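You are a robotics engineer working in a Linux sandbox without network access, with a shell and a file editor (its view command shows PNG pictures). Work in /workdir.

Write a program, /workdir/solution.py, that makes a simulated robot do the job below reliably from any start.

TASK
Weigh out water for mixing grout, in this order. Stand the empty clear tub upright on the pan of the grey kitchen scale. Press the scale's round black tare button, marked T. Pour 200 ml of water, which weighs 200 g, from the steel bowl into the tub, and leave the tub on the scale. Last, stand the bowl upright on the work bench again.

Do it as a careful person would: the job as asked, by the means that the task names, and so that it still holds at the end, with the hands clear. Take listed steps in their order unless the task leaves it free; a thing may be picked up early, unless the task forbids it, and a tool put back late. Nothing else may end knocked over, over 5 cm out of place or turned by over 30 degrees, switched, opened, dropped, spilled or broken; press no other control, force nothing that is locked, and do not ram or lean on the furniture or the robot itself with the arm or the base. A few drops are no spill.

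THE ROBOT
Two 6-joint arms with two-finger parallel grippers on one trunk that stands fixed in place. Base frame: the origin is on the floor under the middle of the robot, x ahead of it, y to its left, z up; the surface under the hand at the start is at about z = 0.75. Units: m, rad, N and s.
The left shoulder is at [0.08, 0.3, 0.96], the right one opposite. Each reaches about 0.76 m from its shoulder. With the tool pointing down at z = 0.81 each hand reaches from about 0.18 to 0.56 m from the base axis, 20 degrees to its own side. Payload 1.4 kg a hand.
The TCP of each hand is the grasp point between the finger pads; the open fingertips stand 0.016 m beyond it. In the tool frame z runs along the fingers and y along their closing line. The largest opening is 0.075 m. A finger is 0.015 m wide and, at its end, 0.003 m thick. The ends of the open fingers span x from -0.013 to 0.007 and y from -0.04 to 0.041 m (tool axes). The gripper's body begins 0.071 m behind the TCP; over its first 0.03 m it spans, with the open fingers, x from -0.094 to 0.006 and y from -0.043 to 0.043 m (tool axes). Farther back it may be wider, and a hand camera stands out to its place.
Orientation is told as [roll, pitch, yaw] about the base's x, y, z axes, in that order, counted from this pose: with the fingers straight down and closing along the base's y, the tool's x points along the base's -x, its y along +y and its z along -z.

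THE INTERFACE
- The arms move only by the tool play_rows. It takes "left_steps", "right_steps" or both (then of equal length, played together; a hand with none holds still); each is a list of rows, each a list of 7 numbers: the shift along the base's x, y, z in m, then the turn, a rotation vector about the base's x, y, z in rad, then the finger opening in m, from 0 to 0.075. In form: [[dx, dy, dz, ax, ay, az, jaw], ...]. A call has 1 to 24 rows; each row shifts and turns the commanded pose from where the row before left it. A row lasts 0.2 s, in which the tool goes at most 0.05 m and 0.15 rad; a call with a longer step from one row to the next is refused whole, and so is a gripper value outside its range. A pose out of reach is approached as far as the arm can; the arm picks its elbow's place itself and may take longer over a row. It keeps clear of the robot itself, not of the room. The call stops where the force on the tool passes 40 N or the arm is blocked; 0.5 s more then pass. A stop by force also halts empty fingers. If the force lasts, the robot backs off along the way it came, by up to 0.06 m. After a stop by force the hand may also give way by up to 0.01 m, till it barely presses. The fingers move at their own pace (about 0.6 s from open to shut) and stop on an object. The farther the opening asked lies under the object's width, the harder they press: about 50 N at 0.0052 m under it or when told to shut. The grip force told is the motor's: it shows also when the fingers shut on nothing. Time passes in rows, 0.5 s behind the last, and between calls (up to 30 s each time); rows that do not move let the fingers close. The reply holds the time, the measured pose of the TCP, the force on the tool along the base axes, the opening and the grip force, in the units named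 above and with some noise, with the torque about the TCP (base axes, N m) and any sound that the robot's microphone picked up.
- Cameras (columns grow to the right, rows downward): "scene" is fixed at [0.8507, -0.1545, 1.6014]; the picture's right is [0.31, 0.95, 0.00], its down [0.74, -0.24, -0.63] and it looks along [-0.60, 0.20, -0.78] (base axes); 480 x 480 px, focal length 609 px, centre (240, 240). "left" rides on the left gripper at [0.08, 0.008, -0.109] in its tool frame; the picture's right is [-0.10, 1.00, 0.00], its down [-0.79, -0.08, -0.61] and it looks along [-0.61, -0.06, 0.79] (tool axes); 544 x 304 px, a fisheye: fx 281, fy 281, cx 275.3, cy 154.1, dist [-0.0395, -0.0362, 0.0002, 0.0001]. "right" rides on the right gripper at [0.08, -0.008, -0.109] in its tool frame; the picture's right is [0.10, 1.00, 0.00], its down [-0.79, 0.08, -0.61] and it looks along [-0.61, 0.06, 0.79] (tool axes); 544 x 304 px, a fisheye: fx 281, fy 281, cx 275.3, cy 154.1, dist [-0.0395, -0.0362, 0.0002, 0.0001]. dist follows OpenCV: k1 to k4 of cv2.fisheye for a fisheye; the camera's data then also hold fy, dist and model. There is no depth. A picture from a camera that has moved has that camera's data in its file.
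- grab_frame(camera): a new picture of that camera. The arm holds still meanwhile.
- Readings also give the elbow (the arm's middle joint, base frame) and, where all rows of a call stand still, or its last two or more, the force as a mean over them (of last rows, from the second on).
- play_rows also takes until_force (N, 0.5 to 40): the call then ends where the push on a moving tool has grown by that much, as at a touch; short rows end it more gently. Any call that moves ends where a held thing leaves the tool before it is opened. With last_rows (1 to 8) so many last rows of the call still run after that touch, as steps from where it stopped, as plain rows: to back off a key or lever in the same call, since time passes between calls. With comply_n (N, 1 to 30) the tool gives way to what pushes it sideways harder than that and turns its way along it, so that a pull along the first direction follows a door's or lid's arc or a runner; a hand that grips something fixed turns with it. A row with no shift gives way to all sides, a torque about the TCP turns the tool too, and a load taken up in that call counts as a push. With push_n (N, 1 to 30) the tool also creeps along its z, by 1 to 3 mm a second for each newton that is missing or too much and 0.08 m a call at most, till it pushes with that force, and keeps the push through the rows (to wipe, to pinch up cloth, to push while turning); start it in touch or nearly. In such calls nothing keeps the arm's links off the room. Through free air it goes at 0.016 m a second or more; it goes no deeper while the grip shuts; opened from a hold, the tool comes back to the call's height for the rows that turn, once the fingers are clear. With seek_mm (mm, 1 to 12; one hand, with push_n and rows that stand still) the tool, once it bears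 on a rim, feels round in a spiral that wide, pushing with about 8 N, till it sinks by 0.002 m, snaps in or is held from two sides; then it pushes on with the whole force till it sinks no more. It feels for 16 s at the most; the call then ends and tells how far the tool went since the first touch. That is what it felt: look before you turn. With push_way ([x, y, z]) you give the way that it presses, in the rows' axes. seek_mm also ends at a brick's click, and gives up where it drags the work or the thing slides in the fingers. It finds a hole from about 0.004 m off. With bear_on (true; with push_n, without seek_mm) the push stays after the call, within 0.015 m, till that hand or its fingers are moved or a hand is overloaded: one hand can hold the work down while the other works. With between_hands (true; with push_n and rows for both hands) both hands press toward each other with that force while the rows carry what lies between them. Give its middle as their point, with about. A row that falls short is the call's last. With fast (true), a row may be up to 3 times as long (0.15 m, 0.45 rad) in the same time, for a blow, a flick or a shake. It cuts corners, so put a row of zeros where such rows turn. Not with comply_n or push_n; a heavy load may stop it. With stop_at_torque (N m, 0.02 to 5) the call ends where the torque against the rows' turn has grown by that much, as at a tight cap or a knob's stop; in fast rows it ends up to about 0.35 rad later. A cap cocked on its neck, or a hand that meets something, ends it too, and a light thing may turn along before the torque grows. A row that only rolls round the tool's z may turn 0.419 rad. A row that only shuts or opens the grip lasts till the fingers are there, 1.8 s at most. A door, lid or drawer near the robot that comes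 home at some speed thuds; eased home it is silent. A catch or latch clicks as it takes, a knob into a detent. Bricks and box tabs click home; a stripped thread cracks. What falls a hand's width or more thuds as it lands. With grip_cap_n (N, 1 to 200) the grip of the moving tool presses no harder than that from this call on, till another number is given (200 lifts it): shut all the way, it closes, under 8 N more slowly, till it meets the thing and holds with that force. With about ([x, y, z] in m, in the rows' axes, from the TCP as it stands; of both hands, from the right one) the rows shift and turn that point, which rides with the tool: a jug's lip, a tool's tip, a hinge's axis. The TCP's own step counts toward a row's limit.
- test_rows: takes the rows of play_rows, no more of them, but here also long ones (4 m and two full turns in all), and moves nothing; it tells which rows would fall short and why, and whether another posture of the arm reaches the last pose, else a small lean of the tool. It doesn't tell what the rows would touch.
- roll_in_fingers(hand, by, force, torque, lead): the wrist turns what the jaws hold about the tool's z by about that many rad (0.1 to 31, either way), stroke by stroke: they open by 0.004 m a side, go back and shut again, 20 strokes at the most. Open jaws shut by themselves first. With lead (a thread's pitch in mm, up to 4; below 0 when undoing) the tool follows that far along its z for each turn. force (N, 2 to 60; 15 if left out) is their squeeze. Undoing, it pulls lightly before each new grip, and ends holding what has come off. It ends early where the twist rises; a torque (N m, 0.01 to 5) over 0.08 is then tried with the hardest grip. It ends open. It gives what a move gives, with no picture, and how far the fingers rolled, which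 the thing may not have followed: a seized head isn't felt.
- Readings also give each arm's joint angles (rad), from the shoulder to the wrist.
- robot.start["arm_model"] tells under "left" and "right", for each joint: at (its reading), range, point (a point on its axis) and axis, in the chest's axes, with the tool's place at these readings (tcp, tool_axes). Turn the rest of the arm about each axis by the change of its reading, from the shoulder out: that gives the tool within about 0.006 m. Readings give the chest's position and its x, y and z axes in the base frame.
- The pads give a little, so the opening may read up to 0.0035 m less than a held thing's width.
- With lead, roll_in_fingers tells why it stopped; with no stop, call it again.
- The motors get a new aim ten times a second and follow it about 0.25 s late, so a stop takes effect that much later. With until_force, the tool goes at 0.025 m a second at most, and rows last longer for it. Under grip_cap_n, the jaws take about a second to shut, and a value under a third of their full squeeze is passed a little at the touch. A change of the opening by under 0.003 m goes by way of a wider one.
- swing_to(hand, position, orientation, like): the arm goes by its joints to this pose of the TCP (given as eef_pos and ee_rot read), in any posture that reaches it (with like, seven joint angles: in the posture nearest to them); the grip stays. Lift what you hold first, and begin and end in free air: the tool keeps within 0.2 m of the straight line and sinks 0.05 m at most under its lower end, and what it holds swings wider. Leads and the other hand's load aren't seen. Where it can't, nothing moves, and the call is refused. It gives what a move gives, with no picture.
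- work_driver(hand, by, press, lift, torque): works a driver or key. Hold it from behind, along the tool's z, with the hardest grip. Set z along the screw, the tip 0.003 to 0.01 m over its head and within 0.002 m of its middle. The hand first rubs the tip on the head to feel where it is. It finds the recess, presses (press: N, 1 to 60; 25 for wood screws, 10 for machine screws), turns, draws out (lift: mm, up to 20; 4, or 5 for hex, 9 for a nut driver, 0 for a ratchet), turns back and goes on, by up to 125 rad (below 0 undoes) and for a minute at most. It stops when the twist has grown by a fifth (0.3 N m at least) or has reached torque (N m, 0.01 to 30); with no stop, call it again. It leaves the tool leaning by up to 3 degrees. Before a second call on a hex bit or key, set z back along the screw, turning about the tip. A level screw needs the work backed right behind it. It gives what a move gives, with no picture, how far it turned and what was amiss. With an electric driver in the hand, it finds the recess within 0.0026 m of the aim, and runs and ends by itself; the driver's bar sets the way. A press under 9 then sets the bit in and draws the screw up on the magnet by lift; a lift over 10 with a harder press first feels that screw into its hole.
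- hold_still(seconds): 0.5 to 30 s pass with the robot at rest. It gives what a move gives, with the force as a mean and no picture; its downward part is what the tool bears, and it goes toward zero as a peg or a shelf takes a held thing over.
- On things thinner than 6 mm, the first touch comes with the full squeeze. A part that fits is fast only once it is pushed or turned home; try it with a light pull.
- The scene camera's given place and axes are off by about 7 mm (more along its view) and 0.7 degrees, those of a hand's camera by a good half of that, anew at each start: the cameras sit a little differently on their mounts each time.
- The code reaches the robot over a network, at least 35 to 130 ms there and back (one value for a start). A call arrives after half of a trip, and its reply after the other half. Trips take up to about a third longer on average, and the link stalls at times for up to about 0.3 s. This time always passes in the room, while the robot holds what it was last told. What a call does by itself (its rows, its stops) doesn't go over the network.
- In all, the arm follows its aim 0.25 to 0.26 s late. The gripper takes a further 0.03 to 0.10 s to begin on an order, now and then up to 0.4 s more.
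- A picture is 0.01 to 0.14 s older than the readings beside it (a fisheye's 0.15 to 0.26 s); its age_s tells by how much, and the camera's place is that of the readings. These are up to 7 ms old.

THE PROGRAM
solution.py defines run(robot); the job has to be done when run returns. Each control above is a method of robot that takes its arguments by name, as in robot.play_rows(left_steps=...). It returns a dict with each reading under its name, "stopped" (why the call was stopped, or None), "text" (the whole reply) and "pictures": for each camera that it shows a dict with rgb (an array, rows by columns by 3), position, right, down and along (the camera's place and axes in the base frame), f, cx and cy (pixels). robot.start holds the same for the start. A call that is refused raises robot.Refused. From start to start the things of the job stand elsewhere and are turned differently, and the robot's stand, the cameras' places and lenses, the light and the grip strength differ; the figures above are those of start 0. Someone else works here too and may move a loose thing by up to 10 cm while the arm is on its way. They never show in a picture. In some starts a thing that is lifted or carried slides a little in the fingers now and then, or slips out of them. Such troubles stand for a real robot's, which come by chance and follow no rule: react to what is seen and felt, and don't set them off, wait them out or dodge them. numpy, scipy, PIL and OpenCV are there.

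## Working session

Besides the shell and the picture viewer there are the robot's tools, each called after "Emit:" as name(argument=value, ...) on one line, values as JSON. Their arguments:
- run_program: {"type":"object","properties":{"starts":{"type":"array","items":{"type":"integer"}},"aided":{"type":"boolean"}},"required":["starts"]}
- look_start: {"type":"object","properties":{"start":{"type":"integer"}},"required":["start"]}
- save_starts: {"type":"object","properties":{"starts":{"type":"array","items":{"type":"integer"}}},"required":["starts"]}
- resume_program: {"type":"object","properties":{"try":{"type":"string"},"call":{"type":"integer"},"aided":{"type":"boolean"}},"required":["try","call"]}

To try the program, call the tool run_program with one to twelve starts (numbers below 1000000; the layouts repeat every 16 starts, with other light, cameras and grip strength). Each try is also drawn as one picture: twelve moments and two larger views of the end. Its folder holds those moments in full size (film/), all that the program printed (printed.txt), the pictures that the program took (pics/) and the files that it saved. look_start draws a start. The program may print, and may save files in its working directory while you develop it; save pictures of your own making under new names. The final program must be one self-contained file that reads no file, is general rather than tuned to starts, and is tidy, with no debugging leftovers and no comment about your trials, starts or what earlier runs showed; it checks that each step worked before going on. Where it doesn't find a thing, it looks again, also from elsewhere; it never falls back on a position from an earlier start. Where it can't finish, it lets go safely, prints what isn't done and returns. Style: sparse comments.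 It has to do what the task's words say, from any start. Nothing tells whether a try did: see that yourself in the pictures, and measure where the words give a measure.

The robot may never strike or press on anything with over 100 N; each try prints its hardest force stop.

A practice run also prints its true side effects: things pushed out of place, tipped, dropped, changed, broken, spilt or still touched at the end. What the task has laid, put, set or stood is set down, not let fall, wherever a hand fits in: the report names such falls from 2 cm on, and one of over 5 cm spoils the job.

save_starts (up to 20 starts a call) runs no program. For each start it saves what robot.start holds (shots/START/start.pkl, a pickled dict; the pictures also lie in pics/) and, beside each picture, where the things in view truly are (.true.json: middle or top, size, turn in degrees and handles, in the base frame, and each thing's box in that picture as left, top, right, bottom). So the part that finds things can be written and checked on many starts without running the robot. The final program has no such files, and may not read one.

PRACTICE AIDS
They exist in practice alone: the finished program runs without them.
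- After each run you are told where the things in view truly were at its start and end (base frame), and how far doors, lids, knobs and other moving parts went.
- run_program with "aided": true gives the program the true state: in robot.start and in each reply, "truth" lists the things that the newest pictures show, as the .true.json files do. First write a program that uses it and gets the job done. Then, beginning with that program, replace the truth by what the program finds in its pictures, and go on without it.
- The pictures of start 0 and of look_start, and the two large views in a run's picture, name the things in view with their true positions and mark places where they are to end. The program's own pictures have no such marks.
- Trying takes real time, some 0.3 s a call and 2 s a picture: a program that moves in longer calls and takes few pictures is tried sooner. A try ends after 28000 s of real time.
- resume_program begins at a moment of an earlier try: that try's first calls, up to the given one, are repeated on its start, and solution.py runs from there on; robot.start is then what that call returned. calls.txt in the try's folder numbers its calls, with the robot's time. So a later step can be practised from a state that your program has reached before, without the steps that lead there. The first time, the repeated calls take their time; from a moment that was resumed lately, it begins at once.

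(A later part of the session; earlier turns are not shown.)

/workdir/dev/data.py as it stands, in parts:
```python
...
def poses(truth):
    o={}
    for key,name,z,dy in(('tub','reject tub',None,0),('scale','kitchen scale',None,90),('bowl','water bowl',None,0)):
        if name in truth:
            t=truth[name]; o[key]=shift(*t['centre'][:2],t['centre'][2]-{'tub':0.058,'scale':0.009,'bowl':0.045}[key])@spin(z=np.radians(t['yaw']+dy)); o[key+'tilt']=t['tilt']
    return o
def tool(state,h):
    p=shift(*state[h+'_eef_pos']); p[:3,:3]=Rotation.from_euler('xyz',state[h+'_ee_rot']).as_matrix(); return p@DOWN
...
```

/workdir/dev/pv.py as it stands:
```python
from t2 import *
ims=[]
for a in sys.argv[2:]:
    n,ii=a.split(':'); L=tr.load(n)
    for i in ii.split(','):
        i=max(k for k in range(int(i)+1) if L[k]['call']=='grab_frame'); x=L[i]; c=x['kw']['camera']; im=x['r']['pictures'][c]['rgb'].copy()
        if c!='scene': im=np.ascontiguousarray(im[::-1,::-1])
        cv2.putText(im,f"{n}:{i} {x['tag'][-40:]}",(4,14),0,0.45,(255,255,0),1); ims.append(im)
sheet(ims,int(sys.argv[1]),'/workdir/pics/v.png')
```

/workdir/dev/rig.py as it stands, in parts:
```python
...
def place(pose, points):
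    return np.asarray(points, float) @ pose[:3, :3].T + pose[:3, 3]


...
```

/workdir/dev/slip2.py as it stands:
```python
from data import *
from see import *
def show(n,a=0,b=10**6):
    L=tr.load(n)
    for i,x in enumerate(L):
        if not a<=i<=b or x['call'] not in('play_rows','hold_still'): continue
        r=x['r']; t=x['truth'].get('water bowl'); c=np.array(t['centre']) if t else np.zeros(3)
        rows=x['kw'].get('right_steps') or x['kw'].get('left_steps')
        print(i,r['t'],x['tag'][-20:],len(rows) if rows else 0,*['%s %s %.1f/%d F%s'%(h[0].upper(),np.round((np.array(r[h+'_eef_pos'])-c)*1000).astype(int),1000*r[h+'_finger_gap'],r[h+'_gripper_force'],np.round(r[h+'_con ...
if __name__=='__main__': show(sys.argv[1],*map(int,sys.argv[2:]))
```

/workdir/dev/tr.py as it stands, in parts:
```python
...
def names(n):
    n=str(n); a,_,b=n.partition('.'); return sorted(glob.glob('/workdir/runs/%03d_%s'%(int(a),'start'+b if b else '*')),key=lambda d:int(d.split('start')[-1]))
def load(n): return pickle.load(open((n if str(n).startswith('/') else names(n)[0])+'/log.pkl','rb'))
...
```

```bash
cd /workdir/dev; python rep.py 26 | grep -E "==|sight_bowl|upset" | grep -v right | cut -c1-140 | grep -vE "^[2-6][0-9][0-9] " ; python slip2.py 26.52 95 160 | grep -E "take_bowl|water.carry" | cut -c1-150;  python slip2.py 26.55 100 165 | grep -E "take_bowl|water.carry" | cut -c1-150; python pv.py 2 26.38:75,203 26.52:102 26.55:109 26.54:75 26.24:75
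```

```text
== 026_start3
102 117.6 finish.take_bowl.sight_bowl | scale | bowl ['left101'] [[67]] 67(-5 2 1) at [ 0.372 -0.246] 0
== 026_start24
77 92.0 finish.take_bowl.sight_bowl | scale | bowl ['left76'] [[79]] 79(4 1 -8) at [ 0.367 -0.269] 0
== 026_start38
76 91.2 finish.take_bowl.sight_bowl | scale | bowl ['left75'] [[56]] 55(7 15 -7) at [ 0.369 -0.323] 0
180 166.0 upset ["the bowl can't be tilted further"]
== 026_start47
108 122.7 finish.take_bowl.sight_bowl | scale | bowl ['left107'] [[65]] 65(10 14 -7) at [ 0.367 -0.255] 0
== 026_start52
102 122.4 finish.take_bowl.sight_bowl | scale | bowl ['left101'] [[69]] 69(-8 -28 5) at [ 0.399 -0.256] 0
110 130.8 upset ["the bowl can't be gripped"]
134 154.7 finish.take_bowl.sight_bowl | scale | bowl ['left133'] [[70]] 70(-9 -29 6) at [ 0.395 -0.262] 0
== 026_start53
99 116.4 finish.take_bowl.sight_bowl | scale | bowl ['left98'] [[87]] 86(-4 7 -1) at [ 0.366 -0.3  ] 0
== 026_start54
77 91.2 finish.take_bowl.sight_bowl | scale | bowl ['left76'] [[69]] 68(9 16 -7) at [ 0.369 -0.323] 0
== 026_start55
109 126.8 finish.take_bowl.sight_bowl | scale | bowl ['left108'] [[31]] 31(15 13 -2) at [ 0.37 -0.3 ] 0
117 134.7 upset ["the bowl can't be gripped"]
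141 157.2 finish.take_bowl.sight_bowl | scale | bowl ['left140'] [[30]] 29(19 13 -2) at [ 0.384 -0.305] 0
99 121.2 .add_water.take_bowl 19 L [-65 107 137] 60.4/0 F[-4  7 -1] R [-19 -82 129] 60.2/0 F[0 1 0] [ 0.399 -0.256  0.795] 0
100 122.4 .add_water.take_bowl 3 L [-63 105 113] 60.4/0 F[-1  0  1] R [-19 -82  99] 60.2/0 F[0 0 1] [ 0.399 -0.256  0.795] 0
105 125.1 .add_water.take_bowl 6 L [-76   3  86] 60.4/0 F[-5  7  1] R [ -8 -84  79] 60.2/0 F[4 0 0] [ 0.399 -0.255  0.795] 0
106 127.5 .add_water.take_bowl 9 L [-53 -13  21] 60.3/0 F[ 0 -2  3] R [ 16 -85   3] 60.3/0 F[0 1 3] [ 0.377 -0.253  0.805] 24
107 128.6 .add_water.take_bowl 1 L [-61  -8  24] 24.1/0 F[ 2 -2  2] R [  4 -78   4] 24.1/0 F[-1  0  2] [ 0.385 -0.257  0.802] 17
108 129.6 .add_water.take_bowl 1 L [-65  -7  26] 0.0/40 F[0 0 2] R [ -7 -79   3] 17.1/54 F[-2  0  3] [ 0.392 -0.258  0.8  ] 11
109 130.8 .add_water.take_bowl 1 L [-55  -8  22] 50.1/0 F[0 2 2] R [  6 -82   1] 50.2/0 F[0 1 1] [ 0.383 -0.256  0.804] 21
131 153.4 .add_water.take_bowl 19 L [-67 105 137] 59.3/0 F[-2  5  0] R [-21 -83 129] 59.3/0 F[0 0 1] [ 0.395 -0.262  0.795] 0
132 154.7 .add_water.take_bowl 3 L [-66 101 112] 59.3/0 F[1 0 2] R [-19 -84  99] 59.3/0 F[0 0 3] [ 0.395 -0.262  0.795] 0
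137 157.3 .add_water.take_bowl 6 L [-78   4  81] 59.3/0 F[-2  4  2] R [ -8 -84  78] 59.3/0 F[2 1 0] [ 0.395 -0.262  0.795] 0
138 159.7 .add_water.take_bowl 9 L [-77 -16  22] 59.6/0 F[ 1 -1  3] R [ -4 -89  11] 59.3/0 F[1 0 2] [ 0.393 -0.258  0.797] 4
139 160.8 .add_water.take_bowl 1 L [-94 -24  23] 25.2/8 F[-2 -3  4] R [-10 -86  10] 23.5/0 F[1 0 0] [ 0.399 -0.255  0.798] 7
140 162.0 .add_water.take_bowl 1 L [-97 -15  33] 18.2/54 F[-3 -3  3] R [-17 -84   9] 15.9/55 F[2 4 1] [ 0.405 -0.268  0.796] 2
141 164.2 work.add_water.carry 8 L [-94 -13  39] 17.7/54 F[-4 -2  0] R [-17 -84  11] 15.9/54 F[  5   3 -12] [ 0.392 -0.269  0.814] 4
142 165.6 work.add_water.carry 4 L [-94 -12  37] 17.7/54 F[-4 -3  0] R [-16 -83  11] 15.9/54 F[  0   6 -12] [ 0.401 -0.272  0.831] 2
143 168.9 work.add_water.carry 13 L [-94 -13  38] 17.8/55 F[-3 -6  0] R [-14 -84  12] 15.9/55 F[  3   5 -12] [ 0.365 -0.249  0.962] 2
144 170.1 work.add_water.carry 2 L [-94 -12  36] 17.8/54 F[-4 -3 -1] R [-15 -83  12] 15.7/55 F[  4   5 -10] [ 0.365 -0.25   0.969] 1
147 175.8 work.add_water.carry 20 L [-85 -34  29] 17.7/55 F[ 0 -5  2] R [ 12 -85  13] 15.7/54 F[ 0  0 -8] [0.435 0.004 0.978] 1
148 176.8 work.add_water.carry 1 L [-85 -35  30] 17.7/55 F[ 0 -6 -3] R [ 13 -85  12] 15.7/54 F[ 0  2 -6] [0.432 0.006 0.978] 1
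106 125.6 .add_water.take_bowl 19 L [-71 114 136] 59.3/0 F[-2  5 -1] R [-26 -81 129] 60.4/0 F[0 1 1] [ 0.37  -0.3    0.795] 0
107 126.8 .add_water.take_bowl 3 L [-68 109 112] 59.3/0 F[-1  0  2] R [-26 -80  99] 60.4/0 F[1 0 2] [ 0.37  -0.3    0.795] 0
112 129.3 .add_water.take_bowl 6 L [-82  11  80] 59.3/0 F[-5 13  1] R [ -6 -79  78] 60.4/0 F[ 2  0 -1] [ 0.37  -0.3    0.795] 0
113 131.7 .add_water.take_bowl 9 L [-82 -20  61] 59.3/0 F[-1  2  8] R [  0 -82  10] 60.4/0 F[0 0 2] [ 0.366 -0.298  0.798] 5
114 132.7 .add_water.take_bowl 1 L [-98 -15  58] 23.5/0 F[-4  4  7] R [-10 -80  11] 24.3/0 F[-1 -1  2] [ 0.377 -0.302  0.797] 4
115 133.7 .add_water.take_bowl 1 L [-103   -9   60] 11.1/55 F[-5  3  9] R [-17 -83  12] 15.4/55 F[ 1 -3  0] [ 0.386 -0.308  0.796] 3
116 134.7 .add_water.take_bowl 1 L [-105    2   32] 50.2/0 F[ 1 -1  3] R [-19 -77  14] 50.0/0 F[ 0 -1  1] [ 0.389 -0.308  0.795] 0
138 156.1 .add_water.take_bowl 19 L [-70 112 138] 60.3/0 F[-5 10 -2] R [-28 -79 129] 59.8/0 F[0 1 1] [ 0.384 -0.305  0.795] 0
139 157.2 .add_water.take_bowl 3 L [-69 108 112] 60.3/0 F[1 0 2] R [-27 -79  99] 59.8/0 F[ 2 -2  3] [ 0.384 -0.305  0.795] 0
144 159.7 .add_water.take_bowl 6 L [-84  10  81] 60.3/0 F[-6 12  1] R [ -5 -78  79] 59.8/0 F[ 3 -1  0] [ 0.384 -0.305  0.795] 0
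145 162.1 .add_water.take_bowl 9 L [-82 -23  59] 60.4/0 F[-3  2  8] R [  2 -81  11] 59.8/0 F[1 0 2] [ 0.378 -0.303  0.798] 7
146 163.1 .add_water.take_bowl 1 L [-100  -12   33] 24.1/0 F[-2  2  5] R [-14 -81  13] 23.9/0 F[-1 -1  2] [ 0.395 -0.304  0.796] 2
147 164.3 .add_water.take_bowl 1 L [-99 -12  36] 17.4/55 F[-2 -4  3] R [-15 -82  12] 15.7/55 F[1 2 0] [ 0.394 -0.307  0.795] 1
148 166.5 work.add_water.carry 8 L [-96 -11  42] 17.4/55 F[-4  0  0] R [-14 -83  13] 15.7/54 F[  4   2 -13] [ 0.382 -0.306  0.812] 3
149 167.8 work.add_water.carry 4 L [-96 -10  39] 17.4/55 F[-6  5  0] R [-14 -81  13] 15.6/54 F[  4   2 -12] [ 0.39  -0.31   0.832] 1
150 171.1 work.add_water.carry 13 L [-95  -8  39] 17.4/54 F[-5  2 -2] R [-12 -82  14] 15.5/55 F[  1   4 -12] [ 0.353 -0.29   0.965] 1
151 172.0 work.add_water.carry 2 L [-95  -9  38] 17.4/55 F[ 0 -9  3] R [-12 -83  14] 15.5/54 F[ 4  3 -8] [ 0.353 -0.289  0.97 ] 1
154 177.9 work.add_water.carry 21 L [-92 -25  30] 17.4/55 F[-1 -4  0] R [  4 -83  13] 15.5/55 F[-2 -2 -9] [ 0.382 -0.025  0.979] 1
155 179.0 work.add_water.carry 2 L [-93 -26  30] 17.4/55 F[-2 -1 -3] R [  4 -84  13] 15.5/54 F[ 0 -2 -8] [ 0.38  -0.022  0.98 ] 1
```

View /workdir/pics/v.png

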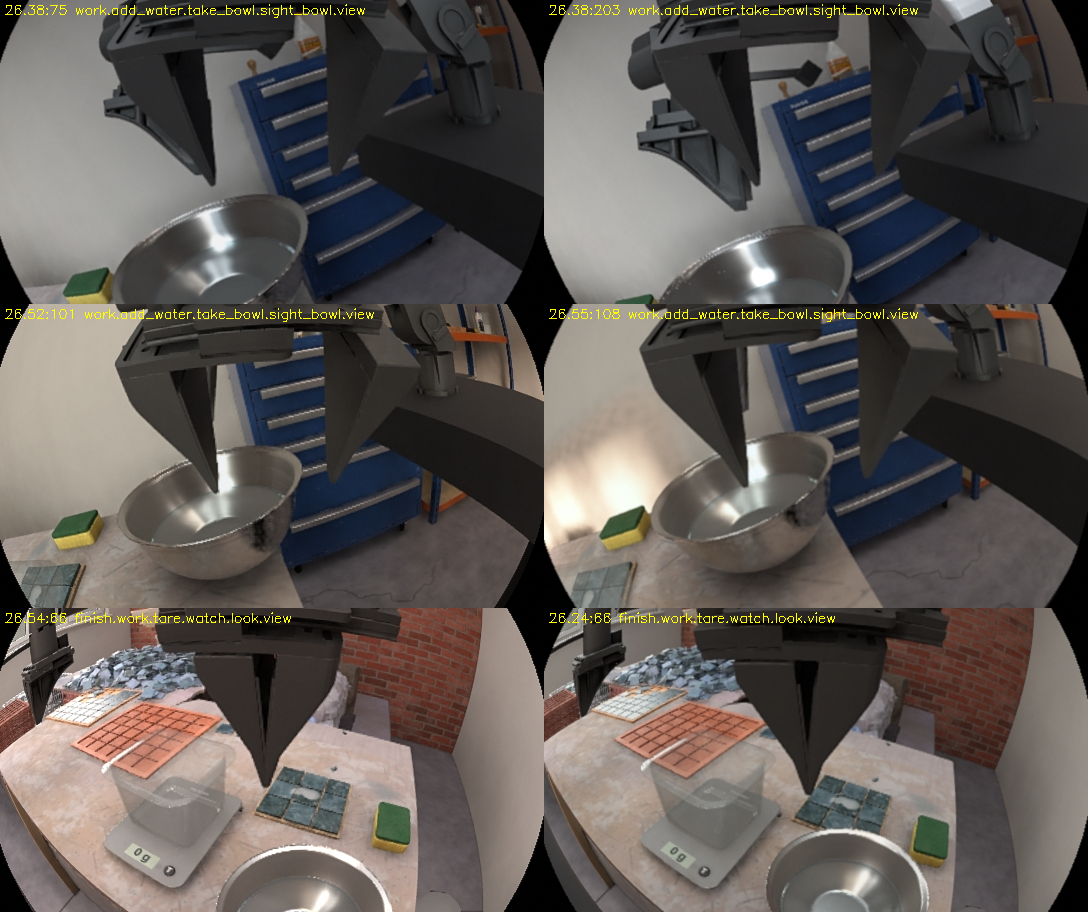

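```bash
cd /workdir/dev; cat > t43.py <<'EOF'
from data import *
from see import *
import job
from t1 import draw, sheet
def cases(runs):
    for n in runs:
        for d in tr.names(n):
            L=tr.load(d); st=None; k=0
            for i,x in enumerate(L):
                if 'left_eef_pos' in x['r']: st=x['r']
                if x['call']=='grab_frame' and x['kw']['camera']=='left' and 'sight_bowl' in x['tag'] and k<2:
                    k+=1; yield d[16:]+':%d'%i, x['r']['pictures']['left'], tool(st,'left'), poses(x['truth'])['bowl'], st
if __name__=='__main__':
  for name,pic,tl,B,st in cases(['26']):
    print(name,np.round(st['left_ee_rot'],2),np.round(pic['along'],2),np.round(np.array(pic['position'])-B[:3,3],3),round(pic['f']),round(pic['cx']),round(pic['cy']),pic.get('age_s'),np.round(place(np.linalg.inv(tl),pic['position']),3))
EOF
python t43.py; sed -n '/def draw/,/^def [a-z]*(/p' t1.py | head -30
```

```text
6_start3:101 [ 0.25 -0.61 -1.83] [-0.11 -0.95 -0.29] [-0.058  0.223  0.199] 281 275 154 0.188 [ 0.081  0.008 -0.109]
6_start24:76 [ 0.25 -0.61 -1.83] [-0.11 -0.95 -0.29] [-0.057  0.228  0.2  ] 281 275 154 0.204 [ 0.08   0.007 -0.109]
6_start38:75 [ 0.25 -0.61 -1.84] [-0.11 -0.95 -0.29] [-0.052  0.227  0.201] 281 275 154 0.191 [ 0.081  0.008 -0.109]
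6_start38:203 [ 0.26 -0.66 -1.93] [-0.2  -0.95 -0.24] [-0.046  0.219  0.213] 281 275 154 0.168 [ 0.081  0.008 -0.109]
6_start47:107 [ 0.25 -0.61 -1.83] [-0.11 -0.95 -0.29] [-0.059  0.228  0.199] 281 275 154 0.169 [ 0.081  0.007 -0.109]
6_start52:101 [ 0.25 -0.61 -1.83] [-0.11 -0.95 -0.29] [-0.049  0.233  0.2  ] 281 275 154 0.176 [ 0.081  0.008 -0.109]
6_start52:133 [ 0.25 -0.61 -1.84] [-0.11 -0.95 -0.29] [-0.051  0.23   0.199] 281 275 154 0.193 [ 0.08   0.008 -0.109]
6_start53:98 [ 0.26 -0.61 -1.84] [-0.11 -0.95 -0.29] [-0.047  0.227  0.199] 281 275 154 0.189 [ 0.081  0.008 -0.109]
6_start54:76 [ 0.26 -0.62 -1.84] [-0.11 -0.95 -0.29] [-0.055  0.23   0.199] 281 275 154 0.253 [ 0.08   0.007 -0.109]
6_start55:108 [ 0.26 -0.61 -1.84] [-0.11 -0.95 -0.29] [-0.055  0.238  0.199] 281 275 154 0.181 [ 0.081  0.008 -0.109]
6_start55:140 [ 0.26 -0.61 -1.83] [-0.1  -0.95 -0.29] [-0.055  0.237  0.199] 281 275 154 0.161 [ 0.081  0.008 -0.109]
def draw(v,shape,pose,im=None,col=(0,255,0),k=2):
    if im is None: im=cv2.resize(v.lens['rgb'],None,fx=k,fy=k,interpolation=cv2.INTER_CUBIC)
    local=np.linalg.inv(v.pose)@pose; st,w=shape.seen_from(np.linalg.inv(local)[None,:3,3].astype(np.float32))
    st=st.reshape(-1,2,3); u,vv=v.project(place(local,st[:,0]))
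    for a,b in zip(u,vv): cv2.circle(im,(int(round((a+.5)*k-.5)),int(round((b+.5)*k-.5))),1,col,-1)
    return im
def err(p,t,mod=2*np.pi):
```

```bash
cd /workdir; wc -l dev/*.py; cat dev/rig.py
```

```text
    82 dev/aided.py
    59 dev/arm.py
    17 dev/build.py
    29 dev/data.py
    54 dev/digits.py
    79 dev/exp.py
    65 dev/exp3.py
   516 dev/job.py
   430 dev/job_onehand.py
    32 dev/kin.py
    98 dev/lib.py
    15 dev/main.py
    23 dev/proxy.py
     9 dev/pv.py
    36 dev/rep.py
   154 dev/rig.py
   101 dev/rig_onehand.py
    24 dev/s1.py
    40 dev/s2.py
     9 dev/s3.py
   259 dev/see.py
    11 dev/slip.py
    10 dev/slip2.py
    12 dev/slip3.py
    25 dev/st1.py
     3 dev/stub.py
    20 dev/t1.py
    11 dev/t10.py
    24 dev/t11.py
    14 dev/t12.py
    14 dev/t13.py
    12 dev/t2.py
    18 dev/t20.py
    16 dev/t21.py
    29 dev/t22.py
    30 dev/t23.py
    25 dev/t24.py
    25 dev/t25.py
    15 dev/t26.py
    32 dev/t27.py
    16 dev/t28.py
    15 dev/t29.py
    13 dev/t3.py
    18 dev/t30.py
    15 dev/t31.py
    21 dev/t32.py
    15 dev/t33.py
    13 dev/t34.py
    13 dev/t35.py
    15 dev/t36.py
    11 dev/t37.py
    13 dev/t4.py
    18 dev/t40.py
    35 dev/t41.py
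    25 dev/t42.py
    15 dev/t43.py
     9 dev/t5.py
    12 dev/t6.py
    57 dev/t7.py
    11 dev/t8.py
    19 dev/t9.py
    21 dev/tr.py
     5 dev/v1.py
    10 dev/v10.py
    18 dev/v2.py
    12 dev/v3.py
    21 dev/v4.py
    15 dev/v5.py
    13 dev/v6.py
     8 dev/v7.py
    10 dev/v8.py
    18 dev/v9.py
  3007 total
import re
import cv2
import numpy as np
from scipy.spatial.transform import Rotation

HANDS = ("left", "right")
DOWN = np.diag([-1.0, 1.0, -1.0, 1.0])


def shift(x=0.0, y=0.0, z=0.0):
    pose = np.eye(4)
    pose[:3, 3] = x, y, z
    return pose


def spin(x=0.0, y=0.0, z=0.0):
    pose = np.eye(4)
    pose[:3, :3] = Rotation.from_rotvec([x, y, z]).as_matrix()
    return pose


def place(pose, points):
    return np.asarray(points, float) @ pose[:3, :3].T + pose[:3, 3]


def step(a, b):
    """Shift and rotation vector, in base axes, that lead from pose a to pose b."""
    turn = Rotation.from_matrix(b[:3, :3] @ a[:3, :3].T).as_rotvec()
    return np.r_[b[:3, 3] - a[:3, 3], turn]


def stepped(pose, by):
    moved = spin(*by[3:]) @ pose
    moved[:3, 3] = pose[:3, 3] + by[:3]
    return moved


def divide(here, poses, speed, rate):
    """The way through the poses in even steps, none longer than speed or turning more than rate."""
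    way = []
    for pose in poses:
        by = step(here, pose)
        count = max(1, int(np.ceil(max(np.linalg.norm(by[:3]) / speed, np.linalg.norm(by[3:]) / rate))))
        way += [stepped(here, by * (k + 1) / count) for k in range(count)]
        here = pose
    return way


class Rig:
    """Moves the arms to absolute poses and keeps track of what they were told."""

    def __init__(self, robot):
        self.robot = robot
        self.state = robot.start
        self.aim = {hand: self.pose(hand) for hand in HANDS}
        self.jaw = {hand: 0.075 for hand in HANDS}
        self.sag = {hand: np.zeros(6) for hand in HANDS}

    def pose(self, hand):
        pose = shift(*self.state[hand + "_eef_pos"])
        pose[:3, :3] = Rotation.from_euler("xyz", self.state[hand + "_ee_rot"]).as_matrix()
        return pose @ DOWN

    def gap(self, hand):
        return self.state[hand + "_finger_gap"]

    def picture(self, camera):
        return self.robot.grab_frame(camera=camera)["pictures"][camera]

    def wait(self, seconds):
        self.state = self.robot.hold_still(seconds=seconds)

    def grip(self, opening, *hands):
        self.jaw.update(dict.fromkeys(hands, opening))
        self.state = self.robot.play_rows(**{hand + "_steps": [[0.0] * 6 + [opening]] for hand in hands})

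    def way(self, hand, poses, speed, rate):
        return [self.aim[hand], *divide(self.aim[hand], [stepped(pose, self.sag[hand]) for pose in poses], speed, rate)]

    def steps(self, ways):
        return {hand + "_steps": [[*map(float, step(a, b)), self.jaw[hand]] for a, b in zip(way, way[1:])]
                for hand, way in ways.items()}

    def reaches(self, **goals):
        ways = {hand: self.way(hand, poses, 9.0, 9.0) for hand, poses in goals.items()}
        return "would fall short" not in self.robot.test_rows(**self.steps(ways))["text"]

    def move(self, left=(), right=(), speed=0.03, rate=0.1, rest=0):
        """Goes through the poses; False if a touch or the arm's reach cut it short."""
        ways = {hand: self.way(hand, poses, speed, rate) for hand, poses in zip(HANDS, (left, right)) if len(poses)}
        count = max(map(len, ways.values())) + rest
        ways = {hand: way + way[-1:] * (count - len(way)) for hand, way in ways.items()}
        for first in range(0, count - 1, 24):
            part = {hand: way[first:first + 25] for hand, way in ways.items()}
            self.state = self.robot.play_rows(**self.steps(part))
            short = dict(re.findall(r"(left|right) hand out of reach\D*(\d+)", self.state["text"]))
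            last = min(map(int, short.values()), default=-1)
            for hand, way in part.items():
                self.aim[hand] = self.pose(hand) if self.state["stopped"] or hand in short else way[last]
            if self.state["stopped"] or short:
                return False
        return True

    def trim(self, hand, pose, **pace):
        """Makes up for how far the soft joints leave the tool from the pose."""
        self.sag[hand] = self.sag[hand] + step(self.pose(hand), pose)
        return self.move(**{hand: [pose]}, **pace)


class Load:
    """A thing held in one hand or both, which move as one with it."""

    def __init__(self, rig, pose, hands):
        self.rig, self.aim, self.sag = rig, pose, np.zeros(6)
        self.told = {hand: np.linalg.inv(pose) @ rig.aim[hand] for hand in hands}
        self.felt = {hand: np.linalg.inv(rig.pose(hand)) @ pose for hand in hands}

    def firm(self):
        """Fingers that have only the very lip shut further than those on the wall."""
        return len(self.felt) == len(self.told) and min(map(self.rig.gap, self.told)) > 0.0095

    def pose(self):
        steps = [step(self.aim, self.rig.pose(hand) @ felt) for hand, felt in self.felt.items()]
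        return stepped(self.aim, np.mean(steps or [np.zeros(6)], axis=0))

    def move(self, *poses, speed=0.012, rate=0.03, rest=0):
        """False if it was cut short. A hand that has lost the thing goes along above it from then on."""
        if not self.felt:
            return False
        way = divide(self.aim, [stepped(pose, self.sag) for pose in poses], speed, rate)
        arrived = self.rig.move(**{hand: [pose @ told for pose in way] for hand, told in self.told.items()}, rest=rest)
        lost = [hand for hand in self.felt if self.rig.gap(hand) < 0.004]
        for hand in lost:
            del self.felt[hand]
            self.rig.jaw[hand] = 0.03
            self.told[hand] = shift(z=0.04) @ self.told[hand]
            self.sag[2] += 0.03
        self.aim = way[-1] if arrived else stepped(self.pose(), self.sag)
        return arrived and not lost

    def bring(self, pose, speed=0.012):
        """Moves the thing there and makes up for how far it is left behind, and one hand below the other."""
        if not self.move(pose, speed=speed, rest=1):
            return False
        self.sag += step(self.pose(), pose)
        low = {hand: (pose @ np.linalg.inv(felt) - self.rig.pose(hand))[2, 3] for hand, felt in self.felt.items()}
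        for hand in low:
            sag = self.rig.sag[hand]
            sag[2] = np.clip(sag[2] + low[hand] - np.mean([*low.values()]), -0.012, 0.012)
        return self.move(pose, speed=0.008, rate=0.02)

    def relax(self):
        self.sag = np.zeros(6)
        self.rig.sag.update({hand: np.zeros(6) for hand in self.told})
```

```bash
cd /workdir; cat dev/job.py
```

```text
import numpy as np
from rig import *
from see import *
from digits import *

TARGET = 200
SURE_SCALE, SURE_THING, SURE_HELD, SURE_RIM = 70, 55, 45, 34
ANY_TURN = np.arange(0, np.pi, np.pi / 20)
TUB_SLIP = (0.02, 0.008, 0.012, 0.08, 0.2, 0.07)

# Tool poses, told from the scale or its button.
RIGHT_WATCH = shift(-0.13, -0.21, 0.28) @ spin(z=0.3) @ spin(y=-0.35) @ DOWN
LEFT_WATCH = shift(-0.09, 0.21, 0.22) @ DOWN
READING_POSES = (shift(-0.1, 0.17, 0.13) @ DOWN, shift(-0.09, 0.18, 0.22) @ DOWN,
                 shift(-0.03, 0.22, 0.13) @ DOWN, shift(-0.15, 0.12, 0.17) @ spin(y=-0.2) @ DOWN)
PRESS = spin(y=-0.48) @ spin(z=2.1) @ DOWN @ shift(z=-0.016)


def by_rim(bearing, lean, ahead, above):
    """A tool's pose at the bowl's rim, told from the bowl, whose x points at the lip."""
    rim = spin(z=bearing + np.pi / 2) @ shift(ahead, -0.086, BOWL_HEIGHT + above)
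    return rim @ spin(x=0.2) @ spin(y=-lean) @ DOWN


HOLDS = {"left": by_rim(-2.72, 0.92, 0.012, -0.037), "right": by_rim(-1.05, 0.58, 0.0, -0.035)}
LOOKS = {"left": by_rim(-2.72, 0.62, -0.09, 0.06), "right": by_rim(-1.05, 0.25, -0.025, 0.05)}


class Stuck(Exception):
    """The job can't go on."""


class Upset(Exception):
    """Something has moved or slipped; the job can go on after a fresh look."""


def up(z):
    return shift(z=z)


def standing(pose, z):
    return shift(pose[0, 3], pose[1, 3], z) @ spin(z=heading(pose))


def note(*words):
    pass


class Job:
    def __init__(self, robot):
        self.rig = Rig(robot)
        self.scale = None
        self.scene_error = None
        self.tub = shift(0.4, 0.25, BENCH)
        self.bowl = shift(0.4, -0.3, BENCH)
        self.tared = False
        self.water = 0
        self.deeper = dict.fromkeys(HANDS, 0.0)
        self.load = None

    # Looking

    def view(self, camera):
        if camera != "scene":
            return View(self.rig.picture(camera), self.rig.pose(camera))
        view = View(self.rig.picture(camera))
        if self.scene_error is not None:
            view.square(self.scene_error, self.scale)
        return view

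    def sight_scale(self, view, sure=SURE_SCALE):
        if self.scale is None:
            guesses = grid((0.48, 0.0), 0.2, 0.25, np.arange(-0.6, 0.61, 0.1))
        else:
            guesses = grid(self.scale[:2, 3], 0.12, 0.12, heading(self.scale) + np.arange(-0.5, 0.51, 0.1))
        score, pose = view.search(SCALE, guesses, on_bench)[0]
        note("scale", view, score, pose)
        return (score, pose) if score > sure else (0.0, None)

    def look(self, *cameras):
        """New views. The scale is found afresh, and each camera that shows it is squared with its place."""
        views = [self.view(camera) for camera in cameras]
        sights = [(view, *self.sight_scale(view)) for view in views]
        sights = [(view, score - 60, pose) for view, score, pose in sights if pose is not None]
        if sights:
            turn = spin(z=np.average([heading(pose) for _, _, pose in sights],
                                     weights=[trust * (1 if view.on_hand else 20) for view, trust, _ in sights]))
            spot = np.average([view.level_with(pose, turn)[:2, 3] for view, _, pose in sights], axis=0,
                              weights=[trust * (10 if view.squared else 1) for view, trust, _ in sights])
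            fresh = shift(*spot, BENCH) @ turn
            slack = 0.008 if any(view.squared for view, _, _ in sights) else 0.025
            if self.scale is None or max(apart(fresh, self.scale), 0.15 * abs(heading(fresh) - heading(self.scale))) > slack:
                self.scale = fresh
        for view, trust, pose in sights:
            if not view.squared:
                error = self.scale @ np.linalg.inv(pose)
                view.square(error, self.scale)
                if not view.on_hand and trust > 35:
                    self.scene_error = error
        return views

    def floor(self, poses):
        """Height of what things at these poses stand on: the bench or the scale."""
        spots = place(np.linalg.inv(self.scale), poses[..., :3, 3])
        return BENCH + SCALE_TOP * ((np.abs(spots[..., 0]) < 0.11) & (np.abs(spots[..., 1]) < 0.085))

    def find(self, shape, views, around, reach=0.13, sure=SURE_THING):
        """Where the views best agree that the thing stands; None if they are not sure of any place."""
        noise, guesses = 0.6 * sure, grid(around[:2, 3], reach, reach, ANY_TURN if shape is TUB else [0.0])
        fits = [[(max(score - noise, 0), view.level_with(pose, spin(z=heading(pose))), view.squared)
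                 for score, pose in view.search(shape, guesses, self.floor, 4)] for view in views]
        groups = [[near[0] for others in fits if (near := [f for f in others if apart(f[1], pose) < 0.03])]
                  for own in fits for _, pose, _ in own]
        group = max(groups, key=lambda group: sum(trust for trust, _, _ in group))
        note("find", views, [[round(f[0] + noise) for f in own] for own in fits], [(g[0] + noise, *g[1:]) for g in group])
        if noise + sum(trust for trust, _, _ in group) < sure:
            return None
        best = max(group, key=lambda found: found[0])[1].copy()
        best[:2, 3] = np.average([pose[:2, 3] for _, pose, _ in group], axis=0,
                                 weights=[trust ** 2 * (1 if squared else 0.2) for trust, _, squared in group])
        return standing(best, self.floor(best))

    def survey(self, shape, around):
        """Looks for a thing from one place after another."""
        for left, right in (((0.3, 0.43), (0.32, -0.25)), ((0.3, 0.12), (0.27, -0.45)),
                            ((0.4, 0.3), (0.36, -0.1)), ((0.24, 0.33), (0.26, -0.33))):
            self.rise()
            self.rig.move(left=[shift(*left, 0.98) @ DOWN],
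                          right=[shift(*right, 1.03) @ spin(z=0.3) @ spin(y=-0.35) @ DOWN], rest=1)
            views = self.look("scene", "left", "right")
            if self.scale is not None and (pose := self.find(shape, views, around, 0.22)) is not None:
                return pose
        raise Stuck("the %s can't be found" % ("scale" if self.scale is None else "tub" if shape is TUB else "bowl"))

    def rise(self):
        """Takes both empty hands straight up, clear of everything; their next move shuts the fingers."""
        rig = self.rig
        rig.sag = {hand: np.zeros(6) for hand in HANDS}
        low = {hand: [up(0.95 - aim[2, 3]) @ aim] for hand, aim in rig.aim.items() if aim[2, 3] < 0.94}
        if low:
            rig.move(**low, speed=0.02)
        rig.jaw = dict.fromkeys(HANDS, 0.0)
        if rig.aim["left"][1, 3] < -0.12:
            rig.move(left=[shift(0.29, 0.0, 0.98) @ spin(z=-0.9) @ spin(y=-0.4) @ DOWN])

    def watch(self):
        """Both hands stand back, and all three cameras look at the scale."""
        self.rise()
        self.rig.move(left=[self.scale @ LEFT_WATCH], right=[self.scale @ RIGHT_WATCH], rest=1)
        return self.look("scene", "left", "right")

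    def grams(self, views):
        readings = [read_display(view, self.scale) for view in views]
        note("grams", views, readings)
        likeness, grams = max(readings)
        return grams if likeness > LEGIBLE else self.face_display()[1]

    def face_display(self):
        """Takes the left camera to where it reads the display well: the scale's pose as seen, and the grams."""
        for legible in (LEGIBLE + 0.05, LEGIBLE):
            for pose in READING_POSES:
                self.rig.move(left=[self.scale @ pose], rest=1)
                view = self.view("left")
                _, seen = self.sight_scale(view)
                if seen is not None:
                    likeness, grams = read_display(view, seen)
                    note("display", view, likeness, grams)
                    if likeness > legible:
                        return seen, grams
        raise Stuck("the display can't be read")

    # The tub

    def tub_on_pan(self, views):
        tub = self.find(TUB, views, self.tub)
        self.tub = tub if tub is not None else self.survey(TUB, self.tub)
        return apart(self.tub, self.scale @ PAN) < 0.018

    def stand_tub(self):
        if self.scale is None:
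            self.tub = self.survey(TUB, self.tub)
        elif self.tub_on_pan(self.watch()):
            return
        self.tared = False
        self.carry_tub()
        views = self.watch()
        if not self.tub_on_pan(views):
            raise Upset("the tub doesn't stand on the pan")

    def tub_grip(self):
        """A hold on the wall that faces left, and the tub's pose on the pan with that wall to the left."""
        astray = np.abs((heading(self.tub) + np.arange(4) * np.pi / 2 - 1.4 + np.pi) % (2 * np.pi) - np.pi)
        for side in np.argsort(astray)[:2]:
            for pitch in (-0.4, -0.15):
                turn = spin(z=(side - 1) * np.pi / 2)
                # The fingers pinch the rim, slanted so that the outer tip props up the wall.
                rim = turn @ shift(0, TUB_HALF[side % 2] - 0.007, TUB_HEIGHT) @ spin(x=-0.3)
                hold = rim @ up(-0.042) @ spin(y=pitch) @ DOWN
                over = rim @ up(0.04) @ spin(y=pitch) @ DOWN
                if self.rig.reaches(left=[up(0.03) @ self.tub @ over, self.tub @ hold]):
                    return over, hold, PAN @ turn.T
        raise Stuck("the tub is out of reach")

    def reach_tub(self):
        """Puts the open fingers astride a wall, after a last look from just above it."""
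        rig = self.rig
        for _ in range(4):
            over = self.tub @ self.tub_grip()[0]
            rig.jaw["left"] = 0.075
            rig.move(left=[up(0.03) @ over, over], right=[self.scale @ RIGHT_WATCH], rest=1)
            before, tub = self.tub, self.find(TUB, self.look("scene", "right"), self.tub)
            self.tub = tub if tub is not None else self.survey(TUB, self.tub)
            turned = (heading(self.tub) - heading(before) + np.pi / 4) % (np.pi / 2) - np.pi / 4
            if tub is not None and apart(tub, before) < 0.015 and abs(turned) < 0.15:
                over, hold, on_pan = self.tub_grip()
                rig.move(left=[self.tub @ over, self.tub @ hold], speed=0.012, rest=1)
                return hold, on_pan
            rig.move(left=[up(0.02) @ rig.aim["left"]])
        raise Upset("the tub doesn't stay where it was seen")

    def regard(self, hold):
        """The hold on the tub (the tool's pose told from it), measured anew if the cameras can."""
        if self.rig.gap("left") < 0.004:
            raise Upset("the tub slipped out of the fingers")
        views = [view for view in self.look("scene", "right") if view.squared]
        if views:
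            tool = self.rig.pose("left")
            score, pose = fit_held(TUB, views, tool @ np.linalg.inv(hold), tool, TUB_SLIP)
            note("held", views, score, pose, tool @ np.linalg.inv(hold))
            if score > SURE_HELD * len(views):
                return np.linalg.inv(pose) @ tool
        return hold

    def carry_tub(self):
        rig = self.rig
        hold, on_pan = self.reach_tub()
        rig.grip(0.0, "left")
        try:
            lifted = standing(self.tub, BENCH + 0.065)
            rig.move(left=[lifted @ hold], speed=0.012, rest=1)
            rig.trim("left", lifted @ hold, speed=0.012, rest=1)
            hold = self.regard(hold)
            goal = up(0.045) @ self.scale @ on_pan
            if apart(lifted, goal) > 0.23:
                beside = stepped(goal, step(goal, lifted) * 0.19 / apart(lifted, goal))
                rig.move(left=[lifted @ hold, beside @ hold], speed=0.018, rest=1)
                lifted, hold = beside, self.regard(hold)
            rig.move(left=[lifted @ hold, up(0.045) @ self.scale @ on_pan @ hold], speed=0.018, rest=1)
            self.tub = self.scale @ on_pan
            hold = self.regard(hold)
            self.tub = self.scale @ on_pan
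            rig.move(left=[up(0.035) @ self.tub @ hold], speed=0.012, rest=1)
            rig.trim("left", up(0.035) @ self.tub @ hold, speed=0.012)
            rig.sag["left"][2] = 0.0
            # The arm stretches a little as the pan takes the weight.
            rig.move(left=[shift(-0.01, 0.009, -0.008) @ self.tub @ hold], speed=0.005, rest=1)
        finally:
            rig.grip(0.07, "left")
            rig.sag["left"] = np.zeros(6)
            rig.move(left=[rig.pose("left") @ shift(z=-0.075)], speed=0.012)

    # The tare button

    def tare(self):
        rig = self.rig
        button = self.scale @ BUTTON
        way_in = [button @ shift(-0.02, -0.04, 0.19) @ spin(y=-0.3) @ spin(z=1.2) @ DOWN,
                  button @ shift(-0.02, 0.03, 0.13) @ PRESS, button @ shift(-0.01, 0.04, 0.06) @ PRESS]
        rig.move(right=way_in, rest=1)
        for aside in ((-0.002, 0), (-0.007, 0), (-0.002, -0.006), (-0.002, 0.006)):
            view = self.view("right")
            _, seen = self.sight_scale(view, 55)
            if seen is None or apart(seen, self.scale) > 0.04:
                break
            button[:3, 3] = (view.level_with(seen, self.scale) @ BUTTON)[:3, 3]
            clicked = self.press(button @ shift(*aside))
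            rig.move(right=[up(0.02) @ button @ PRESS, way_in[-1]], speed=0.015, rest=1)
            if clicked:
                break
        rig.sag["right"] = np.zeros(6)
        rig.move(right=way_in[1::-1])
        views = self.watch()
        self.tared = abs(self.grams(views)) <= 1
        if not self.tared:
            raise Upset("the scale isn't tared")
        return views

    def press(self, button):
        rig = self.rig
        above = up(0.018) @ button @ PRESS
        rig.move(right=[up(0.012) @ above, above], speed=0.012, rest=1)
        rig.sag["right"][:3] += (above - rig.pose("right"))[:3, 3]
        rig.move(right=[up(-0.006) @ above], speed=0.006)
        for depth in np.arange(-0.003, 0.017, 0.003):
            # Drawn back as it goes down, so that the slanting fingers don't slide onto the pan.
            rig.move(right=[button @ shift(-0.4 * max(depth, 0), 0, -depth) @ PRESS], speed=0.005)
            if "click" in rig.state["text"]:
                return True
        return False

    # The bowl

    def bowl_turn(self, hands):
        """The bowl's pose, turned so that these hands reach their holds."""
        for turn in (-0.55, -0.75, -0.35, -0.15, 0.1):
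            bowl = shift(*self.bowl[:2, 3], BENCH) @ spin(z=turn)
            if self.rig.reaches(**{hand: [up(z) @ bowl @ HOLDS[hand] for z in (0.08, -0.01)] for hand in hands}):
                return bowl
        raise Stuck("the bowl is out of reach")

    def sight_bowl(self, hand):
        """Where that hand has to be told the bowl stands, by its own camera; None if it isn't seen there."""
        view = self.view(hand)
        score, seen = view.search(BOWL, grid(self.bowl[:2, 3], 0.04, 0.04, [0.0]), on_bench)[0]
        spot = view.level_with(seen, spin(z=heading(seen)))
        note("find", [view], [[round(score)]], [(score, spot, False)])
        if score > (SURE_THING if hand == "right" else SURE_RIM) and apart(spot, self.bowl) < 0.028:
            return shift(*spot[:3, 3]) @ spin(z=heading(self.bowl))

    def take_bowl(self, *hands):
        """Grips the rim with these hands, after a last look from just above it."""
        rig = self.rig
        self.bowl = self.bowl_turn(hands)
        rig.jaw.update(dict.fromkeys(hands, 0.06))
        for z in (0.03, 0.0):
            rig.move(**{hand: [up(z) @ self.bowl @ LOOKS[hand]] for hand in hands}, rest=int(z == 0))
        spots = {hand: self.sight_bowl(hand) for hand in hands}
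        if spots["right"] is None:
            raise Upset("the bowl isn't where it was seen")
        holds = {hand: (self.bowl if spot is None else spot) @ HOLDS[hand] for hand, spot in spots.items()}
        rig.move(**{hand: [up(0.07) @ hold] for hand, hold in holds.items()}, speed=0.02)
        rig.move(**{hand: [up(-self.deeper[hand]) @ hold] for hand, hold in holds.items()}, speed=0.01, rest=1)
        # Half shut, the fingers centre the bowl while it is still free to slide.
        rig.grip(0.024, *hands)
        rig.grip(0.0, *hands)
        if not self.gripped(hands):
            rig.grip(0.05, *hands)
            raise Upset("the bowl can't be gripped")
        self.load = Load(rig, self.bowl, hands)

    def gripped(self, hands):
        """Whether these hands have the wall well below the rim; one that hasn't goes deeper next time."""
        shallow = [hand for hand in hands if self.rig.gap(hand) < 0.0125]
        self.deeper.update({hand: min(self.deeper[hand] + 0.006, 0.012) for hand in shallow})
        return not shallow

    def carry(self, pose, speed):
        if not (self.load.bring(pose, speed) and self.load.firm()):
            raise Upset("the bowl can't be carried on")

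    def set_down(self, spot, *way):
        load = self.load
        for pose in (*way, up(0.02) @ spot):
            any(load.bring(pose, speed) for speed in (0.012, 0.012, 0.025))
        for _ in range(2):
            load.relax()
            if load.move(spot, speed=0.005, rate=0.02, rest=1):
                break
        if load.felt and load.pose()[2, 3] > BENCH + 0.025:
            raise Stuck("the bowl can't be set down and is still held")
        self.rig.grip(0.05, *load.told)
        self.bowl, self.load = spot, None

    def locate_bowl(self, views):
        bowl = self.find(BOWL, views, self.bowl, 0.22)
        self.bowl = bowl if bowl is not None else self.survey(BOWL, self.bowl)

    def draw_bowl_near(self, views):
        """Moves the bowl, just over the bench, to where both hands reach it."""
        spot = shift(max(0.378, self.scale[0, 3] - 0.105), self.scale[1, 3] - 0.235, BENCH)
        self.locate_bowl(views)
        for _ in range(3):
            if apart(self.bowl, spot) < 0.025:
                return
            self.take_bowl("right")
            end = self.bowl
            try:
                self.carry(up(0.02) @ end, 0.006)
                end = spot @ spin(z=heading(end))
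            finally:
                self.set_down(end)
            self.locate_bowl(self.watch())
        raise Upset("the bowl can't be drawn near")

    def pouring(self, tilt):
        """The bowl's pose with its lip over the tub; the lip comes down as the bowl tilts."""
        turn = np.interp(self.tub[0, 3], (0.44, 0.54), (-0.38, -0.22))
        height = TUB_HEIGHT + max(0.052, 0.13 - 0.115 * tilt)
        lip = shift(*self.tub[:3, 3]) @ spin(z=turn) @ shift(-0.025, 0.004, height)
        return lip @ spin(y=tilt) @ shift(-BOWL_RADIUS, 0, -BOWL_HEIGHT)

    def add_water(self, views):
        """Two hands carry the full bowl, so that one still has it if the other's grip gives."""
        self.draw_bowl_near(views)
        self.take_bowl(*HANDS)
        home, high = self.bowl, shift(-0.04, 0.02, 0.175) @ self.bowl
        try:
            self.carry(up(0.04) @ home, 0.006)
            if not self.gripped(HANDS):
                raise Upset("the bowl slides in the fingers")
            self.carry(high, 0.012)
            tub = self.find(TUB, [self.view("scene")], self.tub, 0.11, sure=75)
            if tub is not None and apart(tub, self.tub) > 0.035:
                raise Upset("the tub has been moved")
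            self.carry(up(0.01) @ self.pouring(0.0), 0.014)
            self.pour()
        finally:
            here = self.load.pose()
            way = [standing(here, high[2, 3]), high] if here[1, 3] > high[1, 3] + 0.03 else []
            self.set_down(home, *way)

    def pour(self):
        """Tilts the bowl by the display. The last grams follow a pause, as only a reading at rest is true."""
        rig, load = self.rig, self.load
        tilt, seen = 0.0, None

        def turn(to, pace):
            nonlocal tilt
            way = np.linspace(tilt, to, max(int(np.ceil(abs(to - tilt) / pace)), 1) + 1)[1:]
            arrived = load.move(*map(self.pouring, way), speed=0.02, rate=0.1)
            tilt = to if arrived else min(tilt, to)
            return arrived

        def tip(to, pace=0.035):
            if not turn(to, pace):
                raise Upset("the bowl can't be tilted further")

        def read():
            nonlocal seen
            if not load.firm():
                raise Upset("the bowl has slid in the fingers")
            view = self.view("right")
            if seen is None:
                score, seen = view.search(SCALE, grid(self.scale[:2, 3], 0.04, 0.04, [heading(self.scale)]), on_bench, 2)[0]
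            else:
                score, seen = view.follow(SCALE, seen)
            likeness, grams = read_display(view, seen)
            note("weigh", view, likeness, grams, tilt, score, seen)
            if likeness > LEGIBLE:
                return grams
            seen = None

        def weigh(nudge=0.0):
            for _ in range(4):
                if (grams := read()) is not None:
                    return grams
                if nudge:
                    tip(tilt + nudge)
            raise Upset("the display can't be read")

        def trickle(goal, first_step, slowest, fastest):
            past = [(rig.state["t"] - 1.0, self.water)] * 2
            while tilt < 1.2:
                grams, now = weigh(), rig.state["t"]
                flow = max(grams - past[-2][1], 0) / (now - past[-2][0])
                past.append((now, grams))
                if grams + 0.9 * flow >= goal:
                    return
                wanted = np.clip((goal - grams) / 3, slowest, fastest)
                more = np.clip(0.0008 * wanted + 0.001 * (wanted - flow), -0.03, 0.018)
                tip(tilt + (first_step if grams < self.water + 2 else more))
            raise Stuck("the bowl holds too little water")

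        try:
            tip(0.54)
            self.carry(self.pouring(tilt), 0.008)
            # The display comes into the camera's view as the bowl tilts.
            if weigh(nudge=0.025) < self.water - 3:
                raise Upset("the scale's reading has fallen")
            for _ in range(6):
                if self.water < TARGET - 40:
                    trickle(TARGET - 4, 0.03, 7.0, 16.0)
                else:
                    trickle(TARGET - 1, 0.008, 2.5, 6.0)
                last = tilt
                tip(last - 0.12, 0.06)
                rig.wait(2.0)
                self.water = weigh(nudge=0.015)
                if self.water >= TARGET - 2:
                    break
                tip(last - 0.015)
        finally:
            load.sag[2] += 0.01
            turn(min(tilt, 0.4), 0.06)
            turn(0.0, 0.05)

    def work(self):
        self.stand_tub()
        views = self.watch() if self.tared else self.tare()
        self.water = self.grams(views)
        if self.water < TARGET - 4:
            self.add_water(views)
            views = self.watch()
            self.water = self.grams(views)
        if self.water < TARGET - 4:
            raise Upset("the tub holds only %d g" % self.water)
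        self.locate_bowl(views)
        print("The scale shows %d g." % self.water)

    def finish(self):
        for _ in range(8):
            try:
                return self.work()
            except Upset as why:
                trouble = why
                note("upset", str(why))
            except Stuck as why:
                trouble = why
                break
        if self.load is None:
            self.rise()
        print("Not done:", trouble)


def run(robot):
    Job(robot).finish()
```

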